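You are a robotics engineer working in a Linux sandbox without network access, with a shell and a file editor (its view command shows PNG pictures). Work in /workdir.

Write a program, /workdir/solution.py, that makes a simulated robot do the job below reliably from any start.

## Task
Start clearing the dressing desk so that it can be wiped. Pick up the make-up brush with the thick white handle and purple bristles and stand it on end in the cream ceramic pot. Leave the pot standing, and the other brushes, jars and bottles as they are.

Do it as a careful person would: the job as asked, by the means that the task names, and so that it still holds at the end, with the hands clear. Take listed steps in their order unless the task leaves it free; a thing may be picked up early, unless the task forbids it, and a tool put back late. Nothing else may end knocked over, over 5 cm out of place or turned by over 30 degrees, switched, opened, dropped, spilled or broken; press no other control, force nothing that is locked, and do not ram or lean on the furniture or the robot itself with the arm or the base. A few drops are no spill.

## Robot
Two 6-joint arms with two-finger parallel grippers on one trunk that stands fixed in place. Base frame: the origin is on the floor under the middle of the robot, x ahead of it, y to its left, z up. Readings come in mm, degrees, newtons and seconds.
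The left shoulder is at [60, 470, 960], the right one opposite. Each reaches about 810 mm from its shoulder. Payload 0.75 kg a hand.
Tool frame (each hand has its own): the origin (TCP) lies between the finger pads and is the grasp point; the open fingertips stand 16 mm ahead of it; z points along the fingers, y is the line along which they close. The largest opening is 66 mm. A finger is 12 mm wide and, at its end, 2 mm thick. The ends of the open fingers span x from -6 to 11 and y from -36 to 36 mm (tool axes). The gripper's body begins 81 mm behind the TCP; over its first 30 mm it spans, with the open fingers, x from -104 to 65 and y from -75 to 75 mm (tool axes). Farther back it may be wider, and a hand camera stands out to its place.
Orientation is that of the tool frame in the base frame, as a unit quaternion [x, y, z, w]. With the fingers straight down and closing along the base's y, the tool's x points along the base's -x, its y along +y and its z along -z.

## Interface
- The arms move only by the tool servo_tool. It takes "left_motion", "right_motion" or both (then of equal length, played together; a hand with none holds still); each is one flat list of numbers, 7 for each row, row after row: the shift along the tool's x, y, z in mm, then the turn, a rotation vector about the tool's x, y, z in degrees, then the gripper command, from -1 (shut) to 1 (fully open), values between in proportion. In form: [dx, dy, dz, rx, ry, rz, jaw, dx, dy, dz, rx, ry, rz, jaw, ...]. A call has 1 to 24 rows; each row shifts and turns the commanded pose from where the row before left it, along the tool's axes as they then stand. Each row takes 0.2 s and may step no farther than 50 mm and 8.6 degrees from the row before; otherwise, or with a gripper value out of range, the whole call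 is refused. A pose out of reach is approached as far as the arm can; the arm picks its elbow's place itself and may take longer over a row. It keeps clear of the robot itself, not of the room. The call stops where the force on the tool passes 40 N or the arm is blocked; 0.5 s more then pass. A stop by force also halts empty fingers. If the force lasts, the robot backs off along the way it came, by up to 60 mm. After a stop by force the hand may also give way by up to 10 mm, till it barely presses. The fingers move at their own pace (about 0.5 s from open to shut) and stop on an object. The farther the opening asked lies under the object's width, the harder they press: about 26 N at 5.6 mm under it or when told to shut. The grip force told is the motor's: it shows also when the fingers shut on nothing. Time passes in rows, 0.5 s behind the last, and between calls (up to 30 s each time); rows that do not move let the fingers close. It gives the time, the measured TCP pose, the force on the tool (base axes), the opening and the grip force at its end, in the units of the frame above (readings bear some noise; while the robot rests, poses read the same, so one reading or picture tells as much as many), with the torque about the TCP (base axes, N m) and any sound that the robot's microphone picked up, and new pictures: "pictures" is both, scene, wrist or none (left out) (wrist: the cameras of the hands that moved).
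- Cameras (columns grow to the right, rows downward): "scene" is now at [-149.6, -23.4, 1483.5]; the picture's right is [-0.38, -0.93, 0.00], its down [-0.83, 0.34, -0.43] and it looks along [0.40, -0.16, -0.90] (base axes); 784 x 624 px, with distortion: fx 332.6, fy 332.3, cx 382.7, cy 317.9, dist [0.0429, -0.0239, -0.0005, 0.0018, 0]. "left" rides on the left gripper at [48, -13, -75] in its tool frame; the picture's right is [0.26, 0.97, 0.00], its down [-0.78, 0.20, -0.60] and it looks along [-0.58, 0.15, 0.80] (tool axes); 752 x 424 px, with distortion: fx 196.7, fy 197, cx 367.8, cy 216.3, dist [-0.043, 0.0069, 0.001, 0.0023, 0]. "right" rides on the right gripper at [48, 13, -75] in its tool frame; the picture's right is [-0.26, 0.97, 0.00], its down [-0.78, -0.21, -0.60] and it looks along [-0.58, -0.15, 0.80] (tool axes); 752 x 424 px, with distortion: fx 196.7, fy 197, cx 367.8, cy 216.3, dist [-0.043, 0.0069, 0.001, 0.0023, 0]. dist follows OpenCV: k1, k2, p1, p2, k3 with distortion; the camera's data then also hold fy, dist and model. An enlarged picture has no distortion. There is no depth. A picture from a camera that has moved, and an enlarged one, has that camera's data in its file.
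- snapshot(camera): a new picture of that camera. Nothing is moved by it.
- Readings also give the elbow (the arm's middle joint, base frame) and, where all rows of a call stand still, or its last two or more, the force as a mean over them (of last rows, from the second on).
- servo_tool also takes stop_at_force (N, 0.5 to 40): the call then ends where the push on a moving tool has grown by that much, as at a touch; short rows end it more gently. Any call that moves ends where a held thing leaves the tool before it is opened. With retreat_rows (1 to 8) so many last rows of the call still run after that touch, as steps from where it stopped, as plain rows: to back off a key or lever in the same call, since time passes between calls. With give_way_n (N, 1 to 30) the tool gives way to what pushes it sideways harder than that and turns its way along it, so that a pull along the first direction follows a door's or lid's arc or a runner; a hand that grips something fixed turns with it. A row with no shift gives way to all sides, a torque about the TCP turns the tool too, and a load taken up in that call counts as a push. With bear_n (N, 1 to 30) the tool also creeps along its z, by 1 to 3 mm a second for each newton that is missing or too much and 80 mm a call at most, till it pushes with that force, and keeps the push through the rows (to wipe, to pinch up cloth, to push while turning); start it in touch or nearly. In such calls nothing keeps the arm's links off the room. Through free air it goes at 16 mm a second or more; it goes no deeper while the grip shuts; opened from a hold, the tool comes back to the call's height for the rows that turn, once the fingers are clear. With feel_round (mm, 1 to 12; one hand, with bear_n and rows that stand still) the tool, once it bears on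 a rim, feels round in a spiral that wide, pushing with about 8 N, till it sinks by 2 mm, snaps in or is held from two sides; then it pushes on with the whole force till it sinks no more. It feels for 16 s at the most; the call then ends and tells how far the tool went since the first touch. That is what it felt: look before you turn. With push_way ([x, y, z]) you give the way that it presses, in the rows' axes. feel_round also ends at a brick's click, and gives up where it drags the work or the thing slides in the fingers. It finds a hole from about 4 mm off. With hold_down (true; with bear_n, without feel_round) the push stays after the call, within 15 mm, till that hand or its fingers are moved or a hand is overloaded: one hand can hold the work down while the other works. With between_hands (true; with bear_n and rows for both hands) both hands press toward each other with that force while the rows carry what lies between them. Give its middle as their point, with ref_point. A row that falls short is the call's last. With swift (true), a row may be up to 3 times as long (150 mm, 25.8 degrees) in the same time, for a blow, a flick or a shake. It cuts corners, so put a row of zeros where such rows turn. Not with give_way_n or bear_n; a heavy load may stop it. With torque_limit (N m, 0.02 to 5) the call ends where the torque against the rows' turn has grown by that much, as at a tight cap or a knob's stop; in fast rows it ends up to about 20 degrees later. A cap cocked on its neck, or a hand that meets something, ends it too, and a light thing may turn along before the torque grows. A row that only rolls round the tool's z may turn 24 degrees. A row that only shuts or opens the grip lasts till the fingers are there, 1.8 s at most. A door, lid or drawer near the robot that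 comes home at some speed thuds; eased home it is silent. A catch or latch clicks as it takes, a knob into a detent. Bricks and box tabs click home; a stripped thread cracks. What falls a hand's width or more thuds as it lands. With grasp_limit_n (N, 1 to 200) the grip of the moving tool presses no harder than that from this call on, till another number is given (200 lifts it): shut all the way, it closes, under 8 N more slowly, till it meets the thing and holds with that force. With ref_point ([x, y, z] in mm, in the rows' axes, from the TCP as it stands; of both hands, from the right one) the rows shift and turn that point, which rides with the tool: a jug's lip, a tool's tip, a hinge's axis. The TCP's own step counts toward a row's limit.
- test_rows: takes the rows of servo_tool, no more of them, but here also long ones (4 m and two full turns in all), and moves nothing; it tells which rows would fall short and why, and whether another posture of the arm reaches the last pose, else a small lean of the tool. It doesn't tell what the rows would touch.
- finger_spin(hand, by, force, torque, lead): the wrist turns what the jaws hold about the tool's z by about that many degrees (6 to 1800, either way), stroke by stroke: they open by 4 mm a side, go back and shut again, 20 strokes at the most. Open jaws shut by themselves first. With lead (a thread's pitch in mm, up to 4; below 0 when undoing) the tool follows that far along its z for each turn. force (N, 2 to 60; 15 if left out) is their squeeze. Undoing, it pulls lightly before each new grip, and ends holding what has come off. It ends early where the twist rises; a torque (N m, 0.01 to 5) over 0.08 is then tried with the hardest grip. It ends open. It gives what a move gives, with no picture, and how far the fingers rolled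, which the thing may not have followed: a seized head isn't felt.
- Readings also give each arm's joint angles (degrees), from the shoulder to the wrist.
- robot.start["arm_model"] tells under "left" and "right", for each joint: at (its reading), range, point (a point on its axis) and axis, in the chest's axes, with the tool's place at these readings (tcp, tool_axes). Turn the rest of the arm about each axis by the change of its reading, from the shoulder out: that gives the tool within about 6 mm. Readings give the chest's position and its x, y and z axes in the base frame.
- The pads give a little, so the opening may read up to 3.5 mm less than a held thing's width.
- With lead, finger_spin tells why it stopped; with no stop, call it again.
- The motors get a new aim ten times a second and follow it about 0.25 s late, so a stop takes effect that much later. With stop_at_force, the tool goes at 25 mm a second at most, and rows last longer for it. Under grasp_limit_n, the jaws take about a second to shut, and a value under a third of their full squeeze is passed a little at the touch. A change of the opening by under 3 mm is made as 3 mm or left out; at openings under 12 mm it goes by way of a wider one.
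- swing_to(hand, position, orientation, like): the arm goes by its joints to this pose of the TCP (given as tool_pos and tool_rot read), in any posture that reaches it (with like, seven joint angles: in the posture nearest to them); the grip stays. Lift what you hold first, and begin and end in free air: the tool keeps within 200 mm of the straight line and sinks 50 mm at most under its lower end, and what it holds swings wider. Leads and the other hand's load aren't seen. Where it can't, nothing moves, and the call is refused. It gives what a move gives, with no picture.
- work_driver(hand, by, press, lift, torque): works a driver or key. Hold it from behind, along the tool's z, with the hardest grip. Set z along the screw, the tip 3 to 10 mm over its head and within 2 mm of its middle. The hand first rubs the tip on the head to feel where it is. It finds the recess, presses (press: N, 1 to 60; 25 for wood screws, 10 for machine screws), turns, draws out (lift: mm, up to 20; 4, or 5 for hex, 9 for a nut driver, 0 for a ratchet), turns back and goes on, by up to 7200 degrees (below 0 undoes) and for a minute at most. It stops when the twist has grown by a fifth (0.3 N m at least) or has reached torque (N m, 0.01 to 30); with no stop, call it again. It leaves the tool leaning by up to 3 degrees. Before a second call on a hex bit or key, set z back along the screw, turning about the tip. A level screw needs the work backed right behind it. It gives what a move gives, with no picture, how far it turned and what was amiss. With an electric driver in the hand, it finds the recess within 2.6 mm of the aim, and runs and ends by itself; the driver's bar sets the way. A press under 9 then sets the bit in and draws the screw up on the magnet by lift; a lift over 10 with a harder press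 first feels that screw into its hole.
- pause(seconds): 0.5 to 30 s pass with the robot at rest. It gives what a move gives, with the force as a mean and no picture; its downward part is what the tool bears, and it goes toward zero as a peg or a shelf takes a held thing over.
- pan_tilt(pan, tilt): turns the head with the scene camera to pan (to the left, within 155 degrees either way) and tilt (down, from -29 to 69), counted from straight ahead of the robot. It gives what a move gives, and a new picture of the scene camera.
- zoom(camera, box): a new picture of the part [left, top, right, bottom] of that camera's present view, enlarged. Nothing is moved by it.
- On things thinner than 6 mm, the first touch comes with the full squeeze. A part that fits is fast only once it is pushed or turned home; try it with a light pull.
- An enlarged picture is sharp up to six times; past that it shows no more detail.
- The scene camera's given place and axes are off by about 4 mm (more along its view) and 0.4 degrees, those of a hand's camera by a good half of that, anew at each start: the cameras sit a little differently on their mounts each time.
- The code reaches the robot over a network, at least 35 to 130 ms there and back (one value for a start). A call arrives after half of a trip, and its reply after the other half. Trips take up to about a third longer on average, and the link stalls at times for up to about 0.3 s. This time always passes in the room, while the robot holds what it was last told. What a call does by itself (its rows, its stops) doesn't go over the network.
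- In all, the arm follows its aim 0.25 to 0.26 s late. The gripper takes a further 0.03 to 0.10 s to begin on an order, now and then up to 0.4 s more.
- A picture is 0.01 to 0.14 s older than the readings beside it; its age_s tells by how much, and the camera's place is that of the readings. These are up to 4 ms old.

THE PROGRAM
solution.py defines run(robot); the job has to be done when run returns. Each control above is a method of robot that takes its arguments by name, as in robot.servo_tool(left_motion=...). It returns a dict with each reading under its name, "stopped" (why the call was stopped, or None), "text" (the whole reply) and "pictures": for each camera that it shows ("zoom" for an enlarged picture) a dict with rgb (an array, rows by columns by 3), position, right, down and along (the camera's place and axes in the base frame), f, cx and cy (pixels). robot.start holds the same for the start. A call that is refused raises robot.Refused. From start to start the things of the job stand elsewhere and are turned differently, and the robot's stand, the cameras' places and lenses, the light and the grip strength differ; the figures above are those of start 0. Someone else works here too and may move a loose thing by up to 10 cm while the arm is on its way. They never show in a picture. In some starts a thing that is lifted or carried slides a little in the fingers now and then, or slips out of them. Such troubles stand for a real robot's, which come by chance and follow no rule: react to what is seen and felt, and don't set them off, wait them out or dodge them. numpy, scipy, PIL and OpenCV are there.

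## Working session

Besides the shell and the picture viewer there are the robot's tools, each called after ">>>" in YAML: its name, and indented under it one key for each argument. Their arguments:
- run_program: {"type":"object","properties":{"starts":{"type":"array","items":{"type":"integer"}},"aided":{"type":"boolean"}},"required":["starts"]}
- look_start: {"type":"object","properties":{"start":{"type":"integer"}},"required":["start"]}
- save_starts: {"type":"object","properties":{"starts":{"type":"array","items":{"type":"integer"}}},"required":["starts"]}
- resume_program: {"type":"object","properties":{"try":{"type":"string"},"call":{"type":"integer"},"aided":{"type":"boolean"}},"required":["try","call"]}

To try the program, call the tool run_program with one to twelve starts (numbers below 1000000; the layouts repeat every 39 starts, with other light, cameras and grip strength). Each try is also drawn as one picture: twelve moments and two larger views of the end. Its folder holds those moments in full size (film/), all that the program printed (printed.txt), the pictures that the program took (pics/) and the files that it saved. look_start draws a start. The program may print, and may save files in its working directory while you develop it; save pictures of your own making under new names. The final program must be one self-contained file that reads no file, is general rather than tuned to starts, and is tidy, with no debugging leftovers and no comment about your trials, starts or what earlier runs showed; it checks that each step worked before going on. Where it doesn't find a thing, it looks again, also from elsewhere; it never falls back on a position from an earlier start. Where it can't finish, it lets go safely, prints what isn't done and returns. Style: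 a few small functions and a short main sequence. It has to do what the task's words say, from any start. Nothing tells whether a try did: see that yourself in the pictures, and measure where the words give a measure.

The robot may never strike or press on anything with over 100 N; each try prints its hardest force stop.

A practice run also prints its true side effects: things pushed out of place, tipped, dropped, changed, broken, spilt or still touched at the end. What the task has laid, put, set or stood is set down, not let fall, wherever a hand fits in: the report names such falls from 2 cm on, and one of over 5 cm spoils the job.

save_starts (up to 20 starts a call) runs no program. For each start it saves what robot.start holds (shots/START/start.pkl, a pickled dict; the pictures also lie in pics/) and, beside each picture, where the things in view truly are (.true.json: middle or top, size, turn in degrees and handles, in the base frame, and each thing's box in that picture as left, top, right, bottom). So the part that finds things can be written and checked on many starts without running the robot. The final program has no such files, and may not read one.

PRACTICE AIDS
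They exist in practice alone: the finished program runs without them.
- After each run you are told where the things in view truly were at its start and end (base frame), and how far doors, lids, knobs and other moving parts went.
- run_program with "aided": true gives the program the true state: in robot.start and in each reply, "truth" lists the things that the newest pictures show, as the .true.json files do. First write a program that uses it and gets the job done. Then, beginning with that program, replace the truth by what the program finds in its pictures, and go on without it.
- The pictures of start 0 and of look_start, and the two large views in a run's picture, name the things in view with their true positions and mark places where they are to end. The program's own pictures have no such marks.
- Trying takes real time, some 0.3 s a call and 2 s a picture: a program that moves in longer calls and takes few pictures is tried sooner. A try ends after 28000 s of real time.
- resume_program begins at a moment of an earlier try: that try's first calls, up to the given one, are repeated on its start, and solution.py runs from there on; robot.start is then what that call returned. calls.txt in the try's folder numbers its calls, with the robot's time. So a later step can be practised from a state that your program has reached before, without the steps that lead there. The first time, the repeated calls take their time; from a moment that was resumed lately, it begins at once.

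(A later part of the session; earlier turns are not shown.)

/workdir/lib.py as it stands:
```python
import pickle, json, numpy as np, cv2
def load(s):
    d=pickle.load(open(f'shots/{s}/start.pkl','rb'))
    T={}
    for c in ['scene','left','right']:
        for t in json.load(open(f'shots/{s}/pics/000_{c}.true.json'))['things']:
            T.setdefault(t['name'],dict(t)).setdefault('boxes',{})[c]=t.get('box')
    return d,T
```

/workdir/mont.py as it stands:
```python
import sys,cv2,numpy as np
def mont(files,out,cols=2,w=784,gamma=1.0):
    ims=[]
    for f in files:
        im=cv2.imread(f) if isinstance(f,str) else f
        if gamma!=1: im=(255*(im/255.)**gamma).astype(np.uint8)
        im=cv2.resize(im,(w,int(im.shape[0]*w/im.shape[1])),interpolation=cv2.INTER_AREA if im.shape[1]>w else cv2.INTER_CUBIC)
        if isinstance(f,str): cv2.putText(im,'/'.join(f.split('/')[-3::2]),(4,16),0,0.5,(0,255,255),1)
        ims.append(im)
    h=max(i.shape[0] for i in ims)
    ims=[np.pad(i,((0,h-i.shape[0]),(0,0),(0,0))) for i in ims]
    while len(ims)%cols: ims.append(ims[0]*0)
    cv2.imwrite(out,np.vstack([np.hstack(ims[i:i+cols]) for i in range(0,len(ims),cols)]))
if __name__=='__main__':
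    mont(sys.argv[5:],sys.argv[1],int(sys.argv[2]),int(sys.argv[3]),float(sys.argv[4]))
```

View /workdir/pics/a.png

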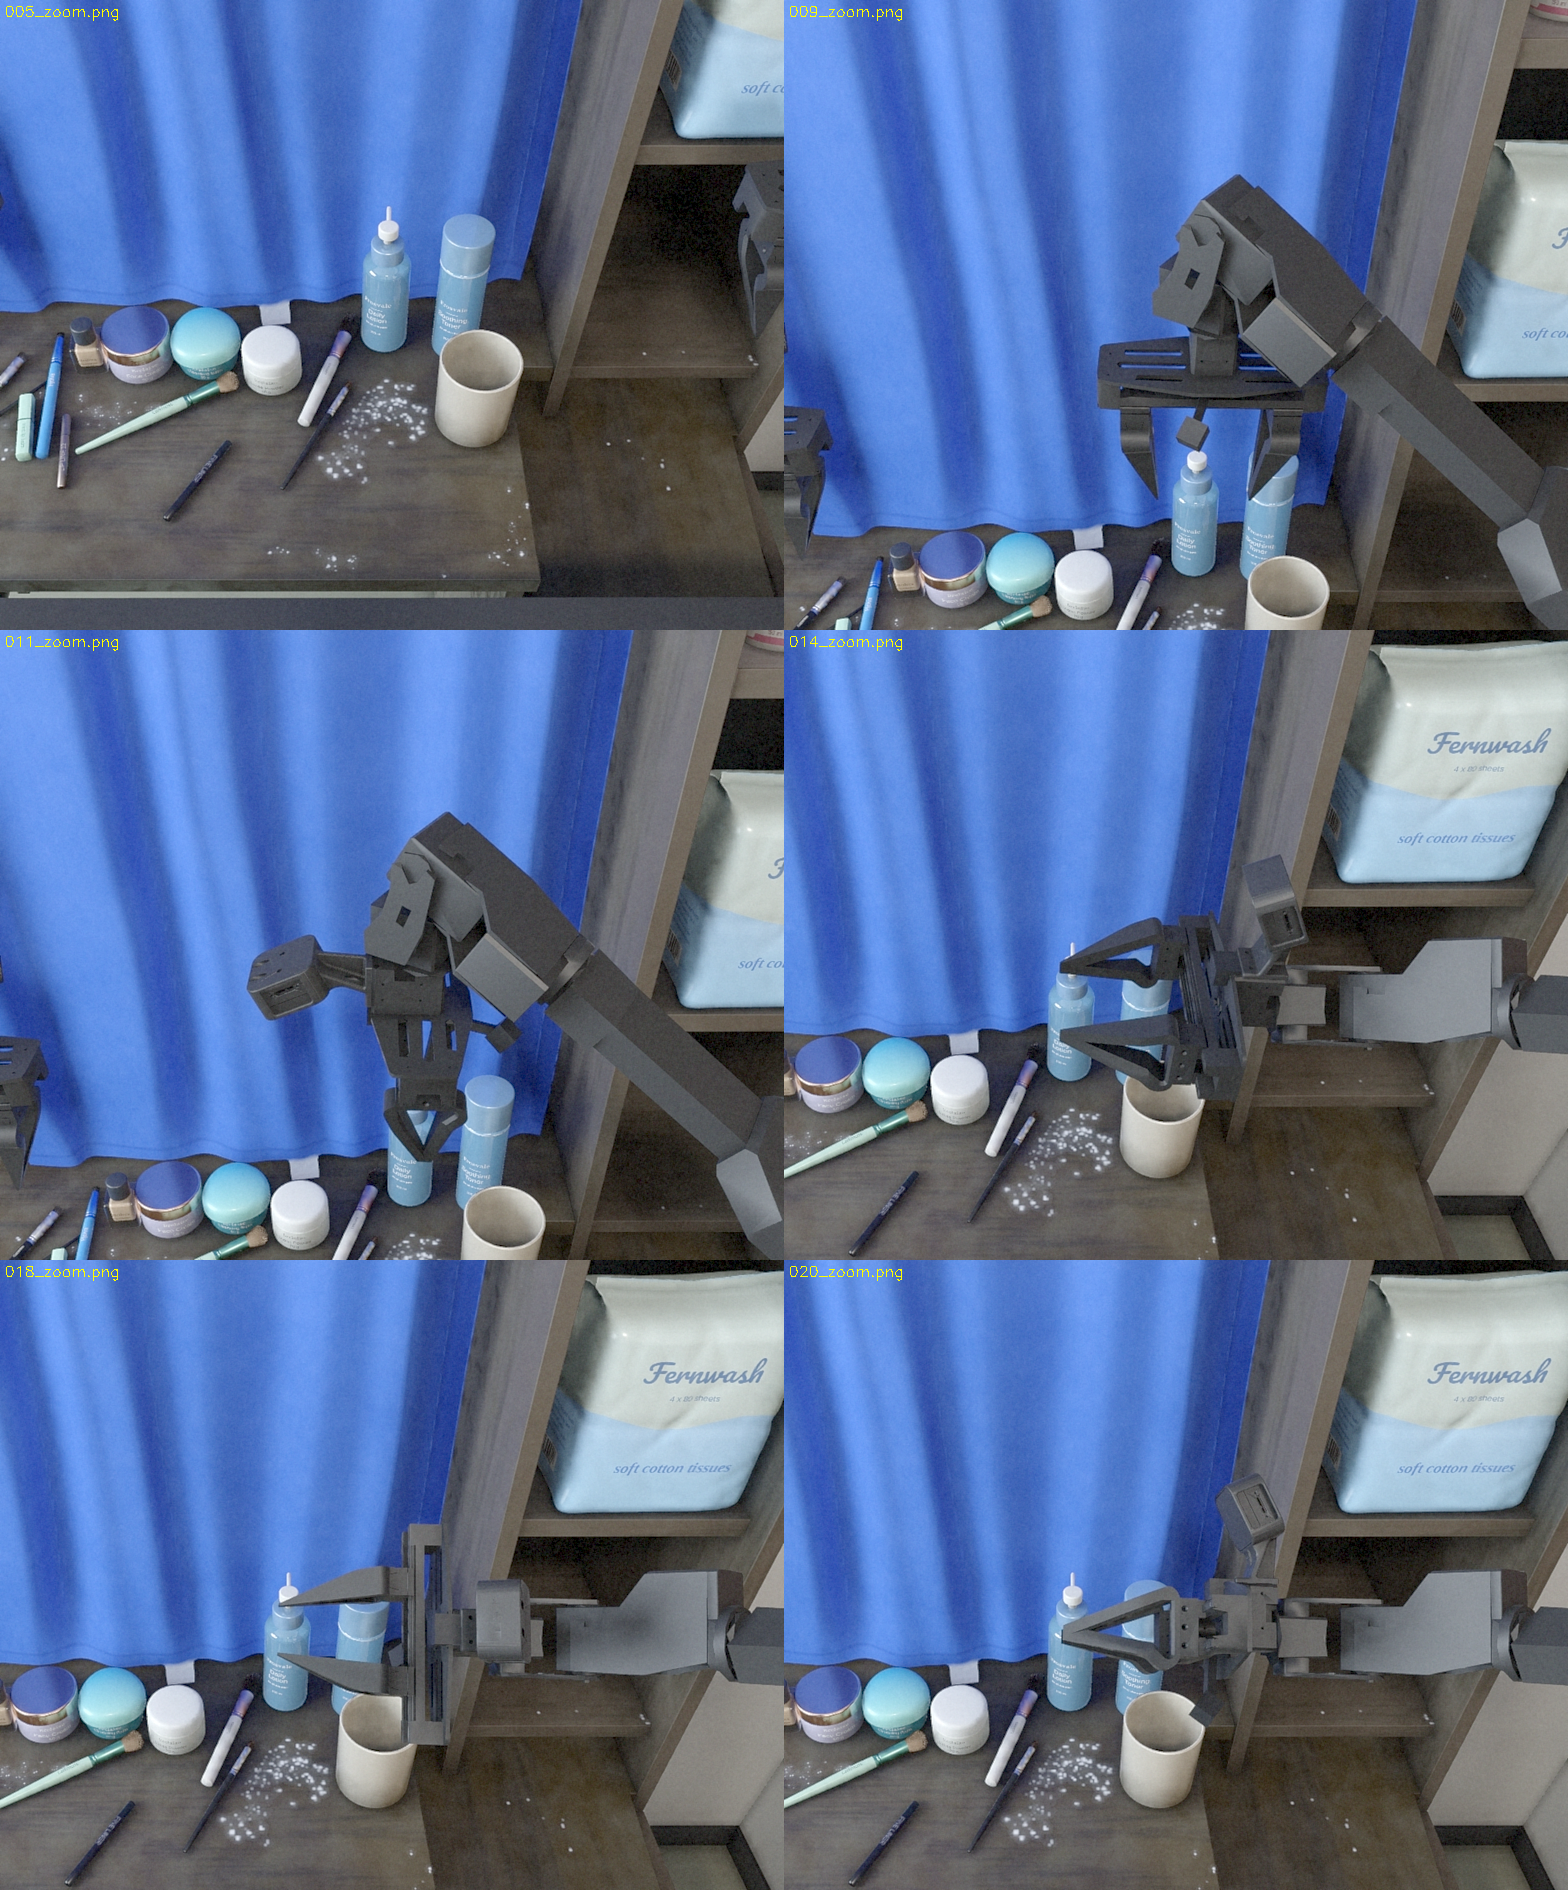

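```bash
cd /workdir; cat > kin.py <<'E'
import numpy as np
from scipy.spatial.transform import Rotation as Rot
from lib import *
SH={'left':np.array([60,470,960.]),'right':np.array([60,-470,960.])}
def unit(v): v=np.asarray(v,float); return v/np.linalg.norm(v)
def posture(h,p,R):
    x,y,z=R.T
    w=p-200*z-SH[h]; d=np.linalg.norm(w)
    side=unit(np.cross([0,0,1],w))
    a=np.arccos(np.clip((300**2+d*d-306**2)/(600*d),-1,1))
    f=Rot.from_rotvec(side*a).apply(w/d)
    bend=np.degrees(np.arccos(f@z))
    ax=unit(np.cross(f,z))
    r4=np.degrees(np.arctan2(np.cross(side,ax)@f,side@ax))
    r6=np.degrees(np.arctan2(np.cross(ax,y)@z,ax@y))
    return d,r4,bend,r6
if __name__=='__main__':
    for s in [0,9]:
        d,T=load(s)
        for h in SH:
            print(np.round(posture(h,np.array(d[h+'_tool_pos']),Rot.from_quat(d[h+'_tool_rot']).as_matrix()),1),d[h+'_joint angles'])
    b=np.array([np.cos(np.radians(-20)),np.sin(np.radians(-20)),0]); l=np.array([-b[1],b[0],0])
    rel=[]
    for s in range(39):
        d,T=load(s); c=np.array(T['blush brush']['centre']); p=np.array(T['brush pot']['centre'])
        rel.append([(p-c)@b,(p-c)@l,np.linalg.norm((p-SH['left'])[:2]),np.linalg.norm((p-SH['right'])[:2]),*(p-c)[:2]])
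    print(np.round(rel))
    for cx in [431,481,531]:
        for cy in [-79,-29,22]:
            g=np.array([cx,cy,768.])-45*b
            for t in [25,35]:
                z=np.sin(np.radians(t))*b-np.cos(np.radians(t))*np.array([0,0,1])
                print(cx,cy,t,np.round(posture('left',g,np.c_[np.cross(l,z),l,z])),end='  ')
            print()
    d,T=load(0)
    import json
    cam=json.load(open('runs/003_start0/pics/005_zoom.json'))
    def bp(u,v,z,cam=cam):
        r=np.array(cam['along'])+np.array(cam['right'])*(u-cam['cx'])/cam['f']+np.array(cam['down'])*(v-cam['cy'])/cam['f']
        return np.round(cam['position']+r*(z-cam['position'][2])/r[2],1)
    print('desk',bp(538,580,750),bp(10,580,750),bp(505,370,750),bp(548,370,750),bp(530,250,750),'curtain',bp(300,300,765),bp(520,280,765))
    cam=json.load(open('runs/003_start0/pics/004_zoom.json'))
    P=[bp(u,v,757,cam) for u,v in [(274,592),(334,462),(351,422),(364,385)]]
    print(P,[np.linalg.norm(q-P[0]) for q in P])
E
python3 kin.py
```

```text
[562.7  -0.   97.4 -54.3] [54.3, 28.6, 0.0, 54.6, 0.1, 97.5, 54.2]
[510.9   0.   96.4  59.6] [59.6, 8.0, 0.0, 76.3, 0.0, 96.4, 59.6]
[ 4.504e+02 -2.000e-01  8.390e+01  2.440e+01] [-24.1, 0.9, 0.0, 95.2, 0.1, 84.0, -24.4]
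[501.6   0.  100.5  29.9] [30.0, 0.8, 0.0, 79.5, 0.1, 100.4, 29.8]
[[ -10. -162.  695.  494.  -65. -149.]
 [ -60. -143.  714.  384. -105. -114.]
 [-122. -170.  601.  422. -173. -118.]
 [-161. -168.  638.  399. -209. -103.]
 [-131. -205.  658.  442. -193. -148.]
 [-157. -199.  682.  400. -215. -133.]
 [-118. -184.  632.  435. -174. -133.]
 [-140. -155.  641.  417. -185.  -98.]
 [-145. -175.  654.  396. -196. -115.]
 [-128. -163.  702.  374. -176. -109.]
 [ -97. -154.  671.  430. -144. -112.]
 [ -49. -173.  718.  432. -105. -146.]
 [ -87. -207.  762.  351. -153. -165.]
 [ -92. -173.  753.  417. -146. -131.]
 [-121. -199.  734.  343. -182. -146.]
 [-107. -204.  719.  416. -170. -155.]
 [-193.  -97.  584.  489. -214.  -25.]
 [ -84. -192.  773.  404. -145. -152.]
 [ -17. -159.  777.  429.  -70. -144.]
 [-132. -153.  677.  351. -176.  -99.]
 [-132. -195.  677.  380. -191. -138.]
 [ -55. -172.  693.  395. -111. -143.]
 [ -25. -155.  747.  389.  -76. -137.]
 [-160. -180.  648.  388. -212. -114.]
 [-120. -168.  601.  425. -170. -117.]
 [-145. -157.  624.  388. -190.  -98.]
 [ -17. -137.  785.  489.  -63. -123.]
 [ -19. -153.  726.  464.  -70. -137.]
 [ -64. -153.  739.  410. -112. -122.]
 [-121. -199.  752.  380. -182. -146.]
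 [ -89. -183.  679.  374. -146. -142.]
 [ -16. -160.  666.  459.  -70. -145.]
 [ -47. -178.  748.  359. -105. -151.]
 [-108. -164.  651.  389. -157. -117.]
 [ -23. -161.  705.  419.  -77. -143.]
 [-104. -150.  641.  503. -149. -105.]
 [ -31. -161.  679.  486.  -84. -141.]
 [-124. -179.  690.  430. -178. -126.]
 [-139. -205.  715.  299. -201. -145.]]
431 -79 25 [563.  22.  51. -55.]  431 -79 35 [542.  39.  41. -71.]  
431 -29 25 [519.  25.  41. -58.]  431 -29 35 [497.  46.  33. -79.]  
431 22 25 [475.  29.  33. -60.]  431 22 35 [452.  55.  27. -87.]  
481 -79 25 [587.  19.  56. -47.]  481 -79 35 [564.  34.  43. -62.]  
481 -29 25 [544.  21.  44. -50.]  481 -29 35 [521.  40.  34. -68.]  
481 22 25 [503.  24.  36. -51.]  481 22 35 [478.  48.  27. -75.]  
531 -79 25 [614.  15.  69. -38.]  531 -79 35 [590.  28.  48. -51.]  
531 -29 25 [573.  17.  50. -41.]  531 -29 35 [549.  33.  36. -57.]  
531 22 25 [534.  19.  40. -41.]  531 22 35 [508.  39.  28. -61.]  
desk [ 236.8 -175.4  750. ] [236.6 313.  750. ] [ 488.2 -173.7  750. ] [ 488.2 -221.4  750. ] [ 682.6 -227.3  750. ] curtain [581.3  56.5 765. ] [ 614.3 -203.9  765. ]
[array([407.5,  47.4, 757. ]), array([504.3,  14.3, 757. ]), array([536.8,   4.1, 757. ]), array([568.1,  -4. , 757. ])] [np.float64(0.0), np.float64(102.30273701128431), np.float64(136.35754471242134), np.float64(168.62479058548897)]
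```

```bash
cd /workdir; cat > exp_common.py <<'E'
import numpy as np, pickle
from scipy.spatial.transform import Rotation as Rot
UP=np.array([0,0,1.])
def unit(v): v=np.asarray(v,float); return v/np.linalg.norm(v)
def frame(z,y):
    z=unit(z);y=unit(np.array(y,float)-z*(np.array(y,float)@z))
    return Rot.from_matrix(np.c_[np.cross(y,z),y,z])
class Arm:
    def __init__(s,robot,h):
        s.robot=robot;s.h=h;s.read(robot.start);s.jaw=s.r[h+'_gripper_width']/33-1
    def read(s,r):
        s.r=r;s.p,s.R=np.array(r[s.h+'_tool_pos']), Rot.from_quat(r[s.h+'_tool_rot'])
    def go(s,p,R=None,jaw=None,step=30,turn=8,hold=0,**kw):
        if jaw is not None:s.jaw=jaw/33-1
        if R is None: R=s.R
        p=np.array(p,float)
        n=int(max(1,np.ceil(np.linalg.norm(p-s.p)/step),np.ceil(np.degrees((s.R.inv()*R).magnitude())/turn)))
        rv=(s.R.inv()*R).as_rotvec()/n; dp=(p-s.p)/n
        rows=[];C=s.R
        for i in range(n):
            rows.append([*C.inv().apply(dp),*np.degrees(rv),s.jaw]); C=C*Rot.from_rotvec(rv)
        rows+=[[0]*6+[s.jaw]]*hold
        for i in range(0,len(rows),24):
            r=s.robot.servo_tool(**{s.h+'_motion':[float(v) for row in rows[i:i+24] for v in row]},**kw)
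        s.read(r)
        print(r['time'],s.h,s.p,'err',(s.p-p).round(1),np.degrees((s.R*R.inv()).as_rotvec()).round(1),r['stopped'],r[s.h+'_force'],r[s.h+'_joint angles'],r[s.h+'_gripper_width'],r[s.h+'_finger_force'])
        return r
def truth(r,name):
    for t in r.get('truth',[]):
        if t['name']==name: return t
def zoom_at(robot,cam,p,half=66):
    d=np.array(p)-cam['position']; u=cam['cx']+cam['f']*(d@cam['right'])/(d@cam['along']); v=cam['cy']+cam['f']*(d@cam['down'])/(d@cam['along'])
    return robot.zoom(camera='scene',box=[int(u-half),int(v-half*.8),int(u+half),int(v+half*.8)])
E
cat exp_common.py > solution.py; cat >> solution.py <<'E'
def run(robot):
    L=Arm(robot,'left');R=Arm(robot,'right')
    down=frame([0,0,-1],[0,1,0])
    R.go([260,-330,1060],down)
    L.go([280,230,1030],down)
    r=robot.pan_tilt(pan=-5,tilt=52); cam=r['pictures']['scene']
    t=truth(r,'blush brush'); c=np.array(t['centre']); a=np.radians(t['yaw']+180); b=np.array([np.cos(a),np.sin(a),0]); l=np.cross(UP,b)
    zoom_at(robot,cam,c)
    t=np.radians(33); z=np.sin(t)*b-np.cos(t)*UP
    g=c-45*b; g[2]=757
    Ru=frame(z,l); Rf=frame(z,-l)
    L.go(g-100*z+UP*40,Ru,jaw=34,pictures='wrist')
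    for i in range(3): L.go(L.p)
    L.go(g-50*z+UP*10,Ru,pictures='wrist')
    zoom_at(robot,cam,c)
    L.go(g-25*z+UP*10,Ru,pictures='wrist')
    zoom_at(robot,cam,c)
    L.go(g-100*z+UP*60,Ru)
    L.go(L.p,Ru*Rot.from_rotvec([0,0,np.pi/2]))
    L.go(g-100*z+UP*40,Rf,pictures='wrist')
    L.go(g-50*z+UP*10,Rf,pictures='wrist')
    zoom_at(robot,cam,c)
    L.go(g-25*z+UP*10,Rf,pictures='wrist')
    zoom_at(robot,cam,c)
    for k in range(12):
        L.go(L.p-3*UP,Rf,pictures='wrist' if k%3==2 else 'none')
    zoom_at(robot,cam,c)
E
```

```text
(no output)
```

>>> run_program:
  starts: [1]
  aided: true

```text
start 1: the program ran to its end; ended at 31 s after 32 calls; force stops 0; side effects: none; picture: runs/004_start1/film.png
truly, at the start (base frame, mm): blush brush middle [431.0, -79.0, 757.0], turned 160.0 degrees; brush pot middle [326.0, -193.0, 798.0], turned -15.0 degrees; lotion pump middle [483.0, -139.0, 907.0], slid to -0.0 (shut 0.0, open 9.0); face powder jar lid middle [426.0, -16.0, 791.0], turned -100.0 degrees; cleansing balm jar lid middle [448.0, 56.0, 790.0], turned -90.0 degrees; tissue pack middle [506.0, -462.0, 1144.0], turned -89.0 degrees; toner cap middle [468.0, -217.0, 903.0], turned -90.0 degrees; face powder jar middle [426.0, -16.0, 769.0], turned -100.0 degrees; face cream jar lid middle [446.0, 130.0, 793.0], turned -70.0 degrees; powder brush middle [368.0, 100.0, 757.0], turned 120.0 degrees; eyeliner pen middle [291.0, 49.0, 754.0], turned -34.0 degrees; cleansing balm jar middle [448.0, 56.0, 767.0], turned -90.0 degrees; lip brush middle [345.0, -67.0, 753.0], turned 153.0 degrees; lotion pump bottle middle [481.0, -138.0, 822.0], turned -90.0 degrees; foundation cap middle [442.0, 183.0, 804.0], turned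 -84.0 degrees; eyeliner pen cap middle [257.0, 69.0, 754.0], turned -30.0 degrees
truly, at the end (base frame, mm): blush brush middle [431.0, -79.0, 757.0], turned 160.0 degrees; brush pot middle [326.0, -193.0, 798.0], turned -15.0 degrees; lip brush middle [345.0, -70.0, 753.0], turned -21.0 degrees; face powder jar middle [426.0, -16.0, 769.0], turned -100.0 degrees; face powder jar lid middle [426.0, -16.0, 791.0], turned -100.0 degrees; eyeliner pen middle [291.0, 49.0, 754.0], turned -34.0 degrees; lotion pump bottle middle [481.0, -138.0, 822.0], turned -90.0 degrees; powder brush middle [368.0, 100.0, 757.0], turned 120.0 degrees; cleansing balm jar middle [448.0, 56.0, 767.0], turned -90.0 degrees; cleansing balm jar lid middle [448.0, 56.0, 790.0], turned -90.0 degrees; eyeliner pen cap middle [257.0, 69.0, 754.0], turned -30.0 degrees; toner bottle middle [468.0, -217.0, 827.0], turned -90.0 degrees; lotion pump middle [483.0, -139.0, 907.0], slid to -0.0 (shut 0.0, open 9.0); face cream jar middle [446.0, 130.0, 770.0], turned -70.0 degrees; face cream jar lid middle [446.0, 130.0, 793.0], turned -70.0 degrees; toner cap middle [468.0, -217.0, 903.0], turned -90.0 degrees
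truly, parts that move: lotion pump slides from 0 (shut) to 9 (open) mm: -0 at the start, -0 to -0 on the way, -0 at the end
 66.4, -35.0, 43.5, 68.7] 33.9 0.0
13.3 left [340.4 -49.5 880.8] err [  2.9  -4.5 -20.1] [0.8 0.3 0.2] None [8.9, -22.2, -3.7] [69.7, 39.3, 0.0, 71.2, -31.7, 52.3, 65.4] 33.9 0.1
16.3 left [338.7 -46.5 879.7] err [-1.7  3.  -1.1] [ 0.4  0.3 -0. ] None [7.3, -23.2, -3.6] [69.7, 38.5, 0.0, 73.0, -32.2, 51.0, -23.7] 33.9 0.1
19.3 left [338.2 -44.3 882.6] err [0.7 0.7 1.7] [-0.2 -0.   0.2] None [8.9, -23.6, -2.7] [69.7, 37.5, 0.0, 74.4, -32.8, 50.2, -112.6] 33.9 0.0
20.4 left [361.2 -57.  827.7] err [-1.9 -2.7 18.8] [-1.1 -0.4 -0.6] None [-7.5, 19.9, 3.9] [67.8, 45.5, 0.0, 71.0, -34.8, 44.2, -111.4] 33.9 0.0
21.5 left [375.5 -58.3 788.4] err [-0.4  0.7  0.4] [ 0.1 -0.2 -0.1] None [-9.2, 19.3, 5.6] [66.6, 51.6, 0.0, 67.1, -35.7, 43.0, -111.0] 33.9 0.1
22.4 left [376.  -59.  785.5] err [ 0.5 -0.7  0.1] [ 0.1 -0.2 -0.1] None [-9.1, 20.4, 5.5] [66.6, 52.1, 0.0, 66.8, -35.8, 42.8, -110.9] 33.9 0.1
23.1 left [375.5 -58.8 782.7] err [-0.5  0.2  0.2] [-0.  -0.   0.3] None [-8.8, 19.9, 5.6] [66.5, 52.3, 0.0, 66.7, -35.7, 42.8, -110.5] 33.9 0.0
24.0 left [375.4 -59.3 779.9] err [-0.1 -0.5  0.2] [-0.1  0.1  0.2] None [-9.0, 18.8, 5.6] [66.5, 52.7, 0.0, 66.6, -35.7, 42.4, -110.5] 33.9 0.0
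24.8 left [375.9 -59.3 776.6] err [ 0.5  0.  -0.3] [-0.   0.3 -0.1] None [-9.3, 21.1, 5.5] [66.4, 53.1, 0.0, 66.4, -35.6, 42.2, -110.7] 33.9 0.2
25.5 left [377.2 -58.9 774.1] err [1.3 0.4 0.5] [ 0.2  0.  -0. ] None [-7.6, 18.1, 6.4] [66.4, 53.5, 0.0, 66.3, -36.1, 42.2, -110.3] 33.9 0.1
26.3 left [378.1 -60.3 772.4] err [ 0.9 -1.4  1.3] [-0.4 -0.3 -0. ] None [-5.6, 12.4, 6.5] [66.4, 53.8, 0.0, 66.3, -36.8, 41.5, -109.4] 33.9 0.0
27.0 left [378.8 -61.6 772.1] err [ 0.7 -1.3  2.7] [-0.5 -0.4  0. ] None [-10.0, 22.1, 8.0] [66.4, 54.0, 0.0, 65.9, -37.0, 41.5, -109.3] 33.9 0.1
27.8 left [378.8 -61.7 772.1] err [ 0.  -0.1  3. ] [-0.4 -0.3  0.1] None [-8.6, 22.2, 8.2] [66.4, 54.1, 0.0, 65.6, -36.7, 41.8, -109.5] 33.9 0.0
28.6 left [378.6 -62.5 771.9] err [-0.2 -0.8  2.8] [-0.3  0.1 -0.3] None [-9.8, 21.3, 10.4] [66.3, 54.2, 0.0, 65.3, -35.7, 41.8, -110.8] 33.8 0.1
29.3 left [378.4 -65.7 771.9] err [-0.2 -3.2  3. ] [-0.1 -0.  -0.1] None [-9.4, 18.8, 11.3] [66.5, 54.9, 0.0, 63.8, -35.6, 42.8, -111.0] 34.1 0.9
30.1 left [377.3 -65.  765.4] err [-1.1  0.7 -3.5] [ 0.2  0.2 -0.1] None [-7.6, 13.8, 11.2] [66.6, 55.7, 0.0, 63.6, -35.7, 42.7, -110.7] 33.9 0.1
30.8 left [377.3 -65.3 765.4] err [ 0.  -0.3  3. ] [ 0.2  0.2 -0.1] None [-13.0, 23.8, 13.1] [66.6, 55.7, 0.0, 63.6, -35.7, 42.7, -110.7] 33.6 0.0
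```

```bash
cd /workdir; head -14 runs/004_start1/printed.txt; ls runs/004_start1/pics/*.png; cd runs/004_start1/pics;  python3 /workdir/mont.py /workdir/pics/a.png 2 752 0.8 $(ls *_left.png | tail -n +2)
```

```text
1.4 right [ 261.8 -330.  1058.9] err [ 1.8  0.  -1.1] [-0.2  0.5  0.1] None [7.4, 6.8, 5.3] [34.8, -21.1, 0.0, 111.6, 0.1, 90.0, 34.6] 65.9 0.1
3.6 left [ 280.4  225.7 1027.9] err [ 0.4 -4.3 -2.1] [ 0.3  0.3 -0.1] None [10.3, -11.9, 5.3] [47.9, -5.0, 0.0, 102.0, 0.0, 83.5, 47.8] 65.9 0.0
7.6 left [340.5 -37.7 891.4] err [ 3.   7.3 10.5] [-0.5 -0.4  0.7] None [-7.5, 19.3, 0.6] [69.4, 35.7, 0.0, 76.0, -33.3, 50.1, 67.7] 33.9 0.0
8.4 left [340.9 -39.2 891.1] err [ 0.4 -1.5 -0.3] [-0.1 -0.2 -0.1] None [-6.1, 19.2, 0.4] [69.5, 36.0, 0.0, 75.6, -33.4, 50.1, 67.7] 33.9 0.0
9.1 left [340.9 -39.4 891.3] err [ 0.  -0.2  0.2] [-0.1  0.  -0. ] None [-6.9, 18.2, 1.0] [69.5, 36.0, 0.0, 75.6, -33.4, 50.1, 67.7] 33.9 0.0
9.9 left [340.9 -39.6 891.4] err [ 0.  -0.2  0.1] [0. 0. 0.] None [-5.8, 17.1, 1.5] [69.5, 36.0, 0.0, 75.5, -33.4, 50.1, 67.7] 33.9 0.0
11.0 left [359.8 -52.3 807.8] err [-3.3  2.  -1.1] [ 0.4 -0.1 -0.4] None [-7.6, 20.2, 4.6] [67.9, 47.4, 0.0, 71.3, -35.7, 43.8, 69.8] 33.9 0.1
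11.9 left [375.5 -59.9 789.6] err [-0.4 -0.9  1.6] [-0.  -0.   0.3] None [-10.1, 21.1, 4.9] [66.6, 51.8, 0.0, 66.4, -35.0, 43.5, 68.7] 33.9 0.0
13.3 left [340.4 -49.5 880.8] err [  2.9  -4.5 -20.1] [0.8 0.3 0.2] None [8.9, -22.2, -3.7] [69.7, 39.3, 0.0, 71.2, -31.7, 52.3, 65.4] 33.9 0.1
16.3 left [338.7 -46.5 879.7] err [-1.7  3.  -1.1] [ 0.4  0.3 -0. ] None [7.3, -23.2, -3.6] [69.7, 38.5, 0.0, 73.0, -32.2, 51.0, -23.7] 33.9 0.1
19.3 left [338.2 -44.3 882.6] err [0.7 0.7 1.7] [-0.2 -0.   0.2] None [8.9, -23.6, -2.7] [69.7, 37.5, 0.0, 74.4, -32.8, 50.2, -112.6] 33.9 0.0
20.4 left [361.2 -57.  827.7] err [-1.9 -2.7 18.8] [-1.1 -0.4 -0.6] None [-7.5, 19.9, 3.9] [67.8, 45.5, 0.0, 71.0, -34.8, 44.2, -111.4] 33.9 0.0
21.5 left [375.5 -58.3 788.4] err [-0.4  0.7  0.4] [ 0.1 -0.2 -0.1] None [-9.2, 19.3, 5.6] [66.6, 51.6, 0.0, 67.1, -35.7, 43.0, -111.0] 33.9 0.1
22.4 left [376.  -59.  785.5] err [ 0.5 -0.7  0.1] [ 0.1 -0.2 -0.1] None [-9.1, 20.4, 5.5] [66.6, 52.1, 0.0, 66.8, -35.8, 42.8, -110.9] 33.9 0.1
runs/004_start1/pics/000_left.png
runs/004_start1/pics/000_right.png
runs/004_start1/pics/000_scene.png
runs/004_start1/pics/003_scene.png
runs/004_start1/pics/004_zoom.png
runs/004_start1/pics/005_left.png
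runs/004_start1/pics/010_left.png
runs/004_start1/pics/011_zoom.png
runs/004_start1/pics/012_left.png
runs/004_start1/pics/013_zoom.png
runs/004_start1/pics/017_left.png
runs/004_start1/pics/018_left.png
runs/004_start1/pics/019_zoom.png
runs/004_start1/pics/020_left.png
runs/004_start1/pics/022_zoom.png
runs/004_start1/pics/025_left.png
runs/004_start1/pics/028_left.png
runs/004_start1/pics/032_left.png
runs/004_start1/pics/035_left.png
runs/004_start1/pics/036_zoom.png
```

View /workdir/pics/a.png

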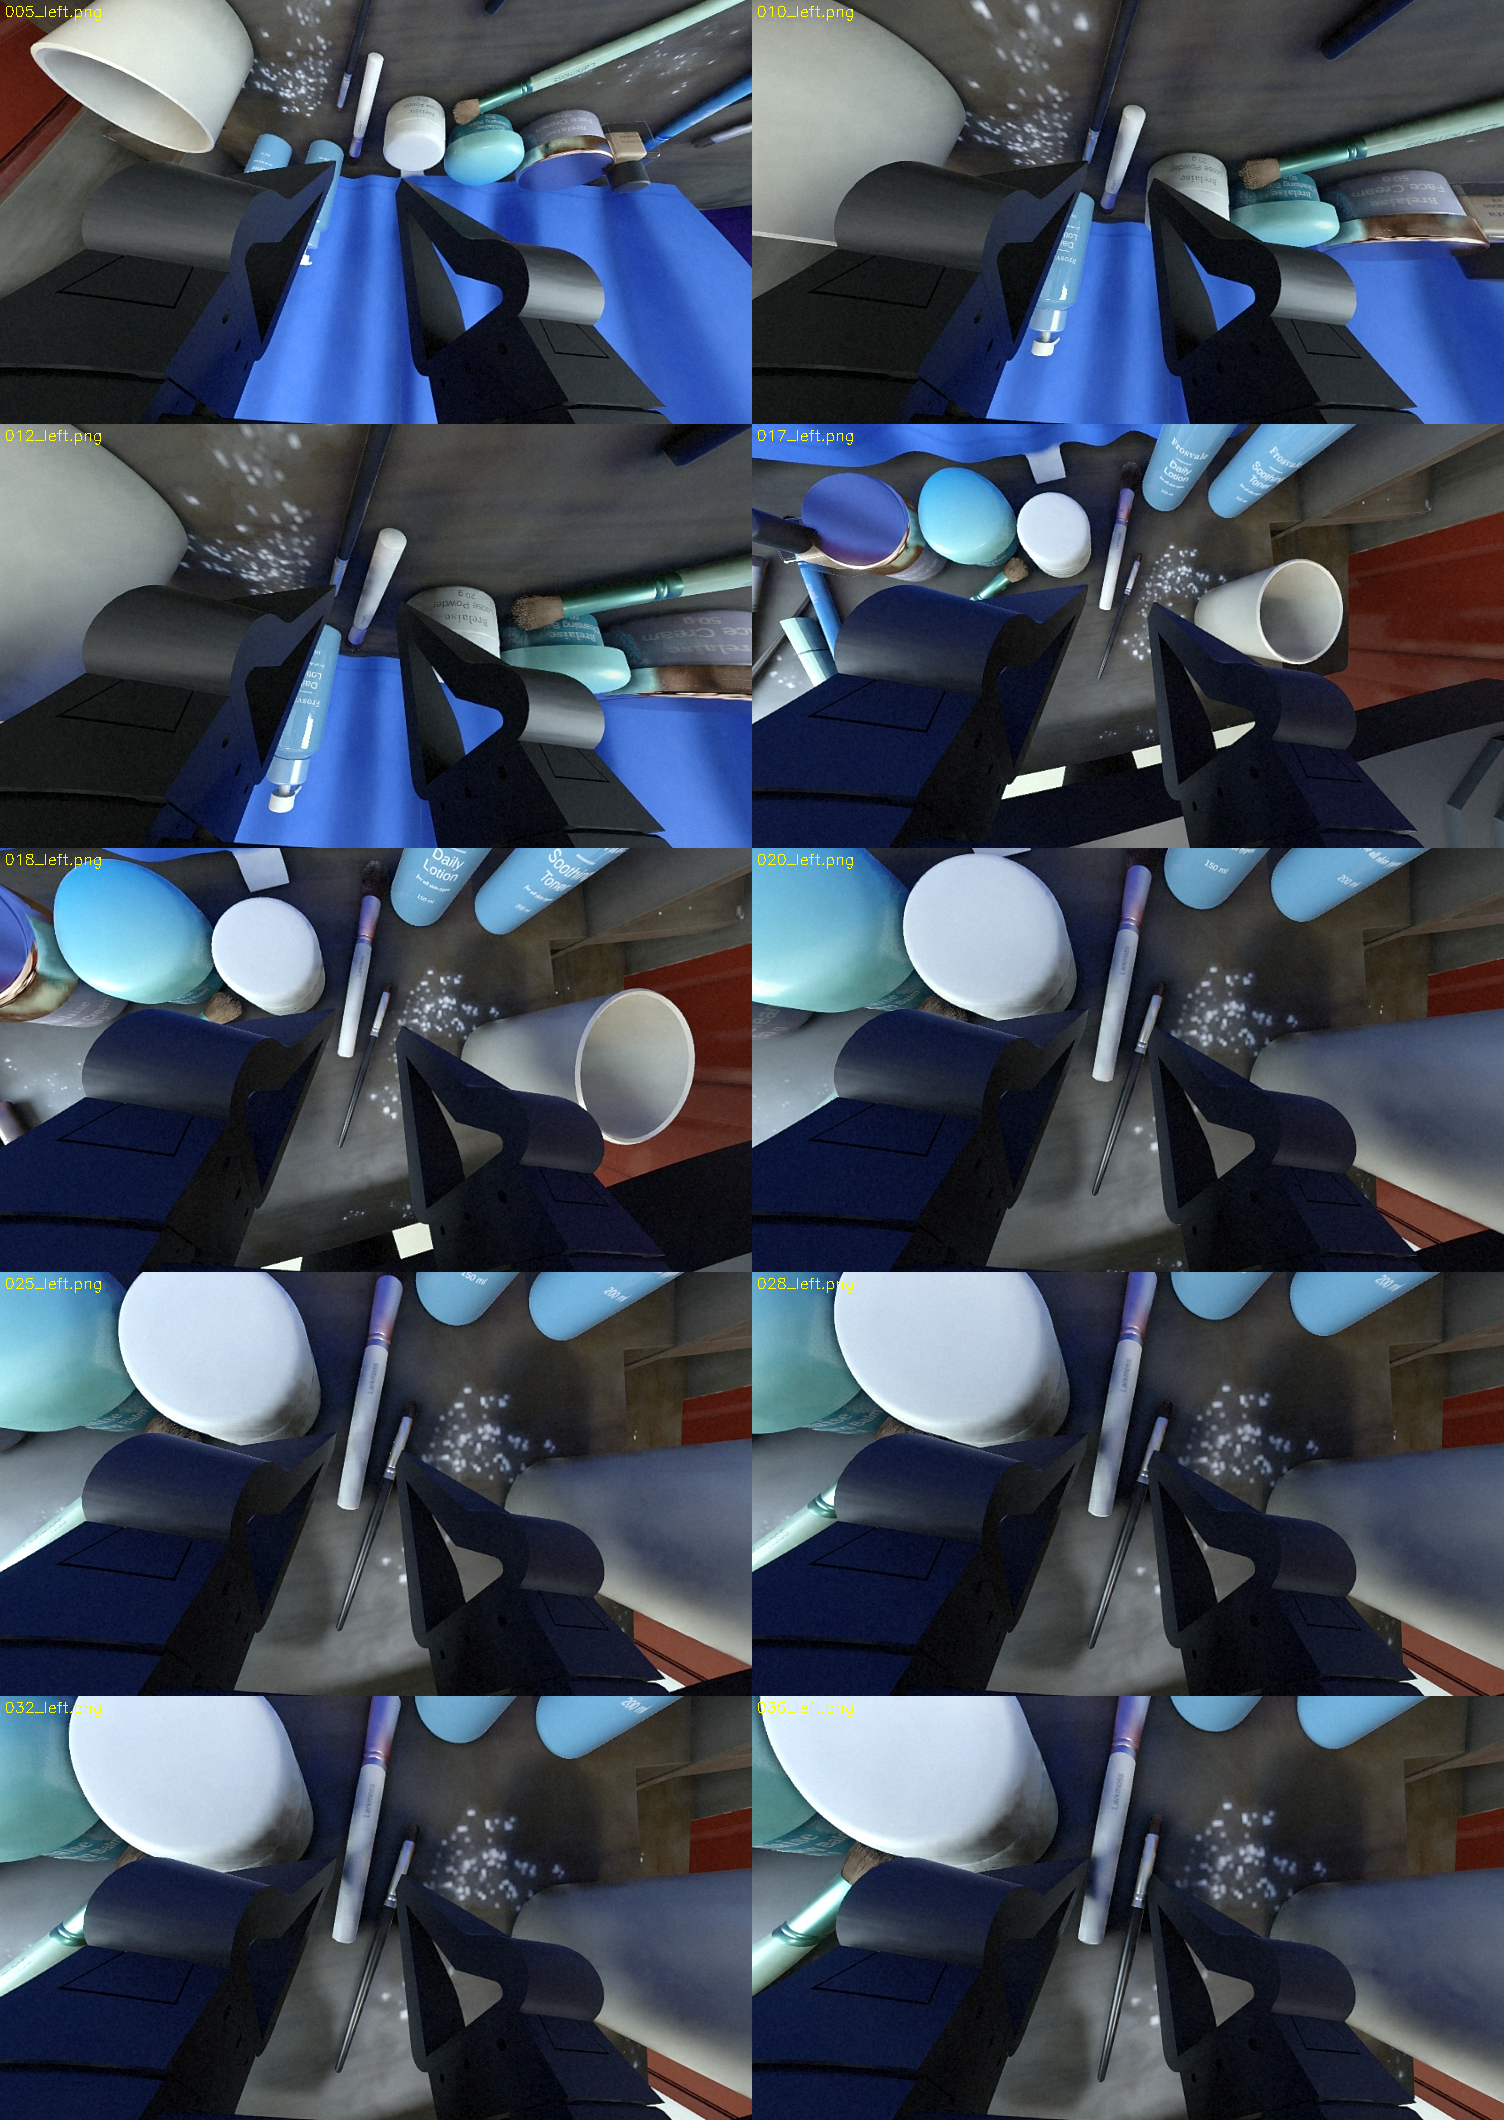

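```bash
cd /workdir; cat > vis0.py <<'E'
from lib import *
from scipy.spatial.transform import Rotation as Rot
def project(cam,P):
    d=np.asarray(P,float)-cam['position']
    z=d@np.asarray(cam['along']); x=d@np.asarray(cam['right'])/z; y=d@np.asarray(cam['down'])/z
    k1,k2,p1,p2,k3=cam.get('dist',np.zeros(5)); r=x*x+y*y; g=1+r*(k1+r*(k2+r*k3))
    return np.stack([cam['cx']+cam['f']*(x*g+2*p1*x*y+p2*(r+2*x*x)),cam['cy']+cam.get('fy',cam['f'])*(y*g+2*p2*x*y+p1*(r+2*y*y))],-1)
def pic(path):
    cam=json.load(open(path.replace('.png','.json')))
    cam={k:(np.array(v,float) if isinstance(v,list) else v) for k,v in cam.items()}
    cam['rgb']=cv2.imread(path)[:,:,::-1].copy()
    return cam
E
python3 -c "
from vis0 import *
from mont import mont
ims=[]
for s in range(24):
    d,T=load(s); h='left'
    cam=d['pictures'][h]; R=Rot.from_quat(d[h+'_tool_rot']); p=np.array(d[h+'_tool_pos'])
    if s<8: print(R.inv().apply(cam['position']-p).round(1),R.inv().apply(cam['along']).round(3),cam['f'],cam['cx'],cam['cy'],cam['dist'])
    im=(255*(cam['rgb']/255.)**0.5).astype(np.uint8)
    row=[]
    for y in (-33,33):
        uv=project(cam,p+R.apply([[0,y,16],[-6,y,16],[6,y,16]]))
        c=cv2.getRectSubPix(im,(50,50),tuple(uv[0])); c=cv2.resize(c,None,fx=4,fy=4,interpolation=cv2.INTER_CUBIC)
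        for q in uv: cv2.circle(c,tuple(np.round((q-uv[0])*4+99.5).astype(int)),2,(255,0,0),-1)
        row.append(c)
    ims.append(np.hstack(row)[:,:,::-1].copy())
mont(ims,'pics/a.png',4,400)
"
```

```text
[ 46.8 -13.  -74.7] [-0.576  0.153  0.803] 196.7 367.8 216.3 [-0.043   0.0069  0.001   0.0023  0.    ]
[ 47.9 -13.2 -74.9] [-0.576  0.152  0.803] 196.7 367.8 216.3 [-0.043   0.0069  0.001   0.0023  0.    ]
[ 47.9 -12.1 -74.7] [-0.576  0.154  0.803] 196.7 367.8 216.3 [-0.043   0.0069  0.001   0.0023  0.    ]
[ 46.8 -12.3 -74.4] [-0.576  0.154  0.803] 196.7 367.8 216.3 [-0.043   0.0069  0.001   0.0023  0.    ]
[ 48.5 -12.8 -74.3] [-0.578  0.154  0.801] 196.7 367.8 216.3 [-0.043   0.0069  0.001   0.0023  0.    ]
[ 48.1 -12.7 -74.6] [-0.578  0.154  0.802] 196.7 367.8 216.3 [-0.043   0.0069  0.001   0.0023  0.    ]
[ 47.6 -13.1 -74.6] [-0.577  0.152  0.803] 196.7 367.8 216.3 [-0.043   0.0069  0.001   0.0023  0.    ]
[ 47.9 -13.1 -74.8] [-0.578  0.153  0.802] 196.7 367.8 216.3 [-0.043   0.0069  0.001   0.0023  0.    ]
```

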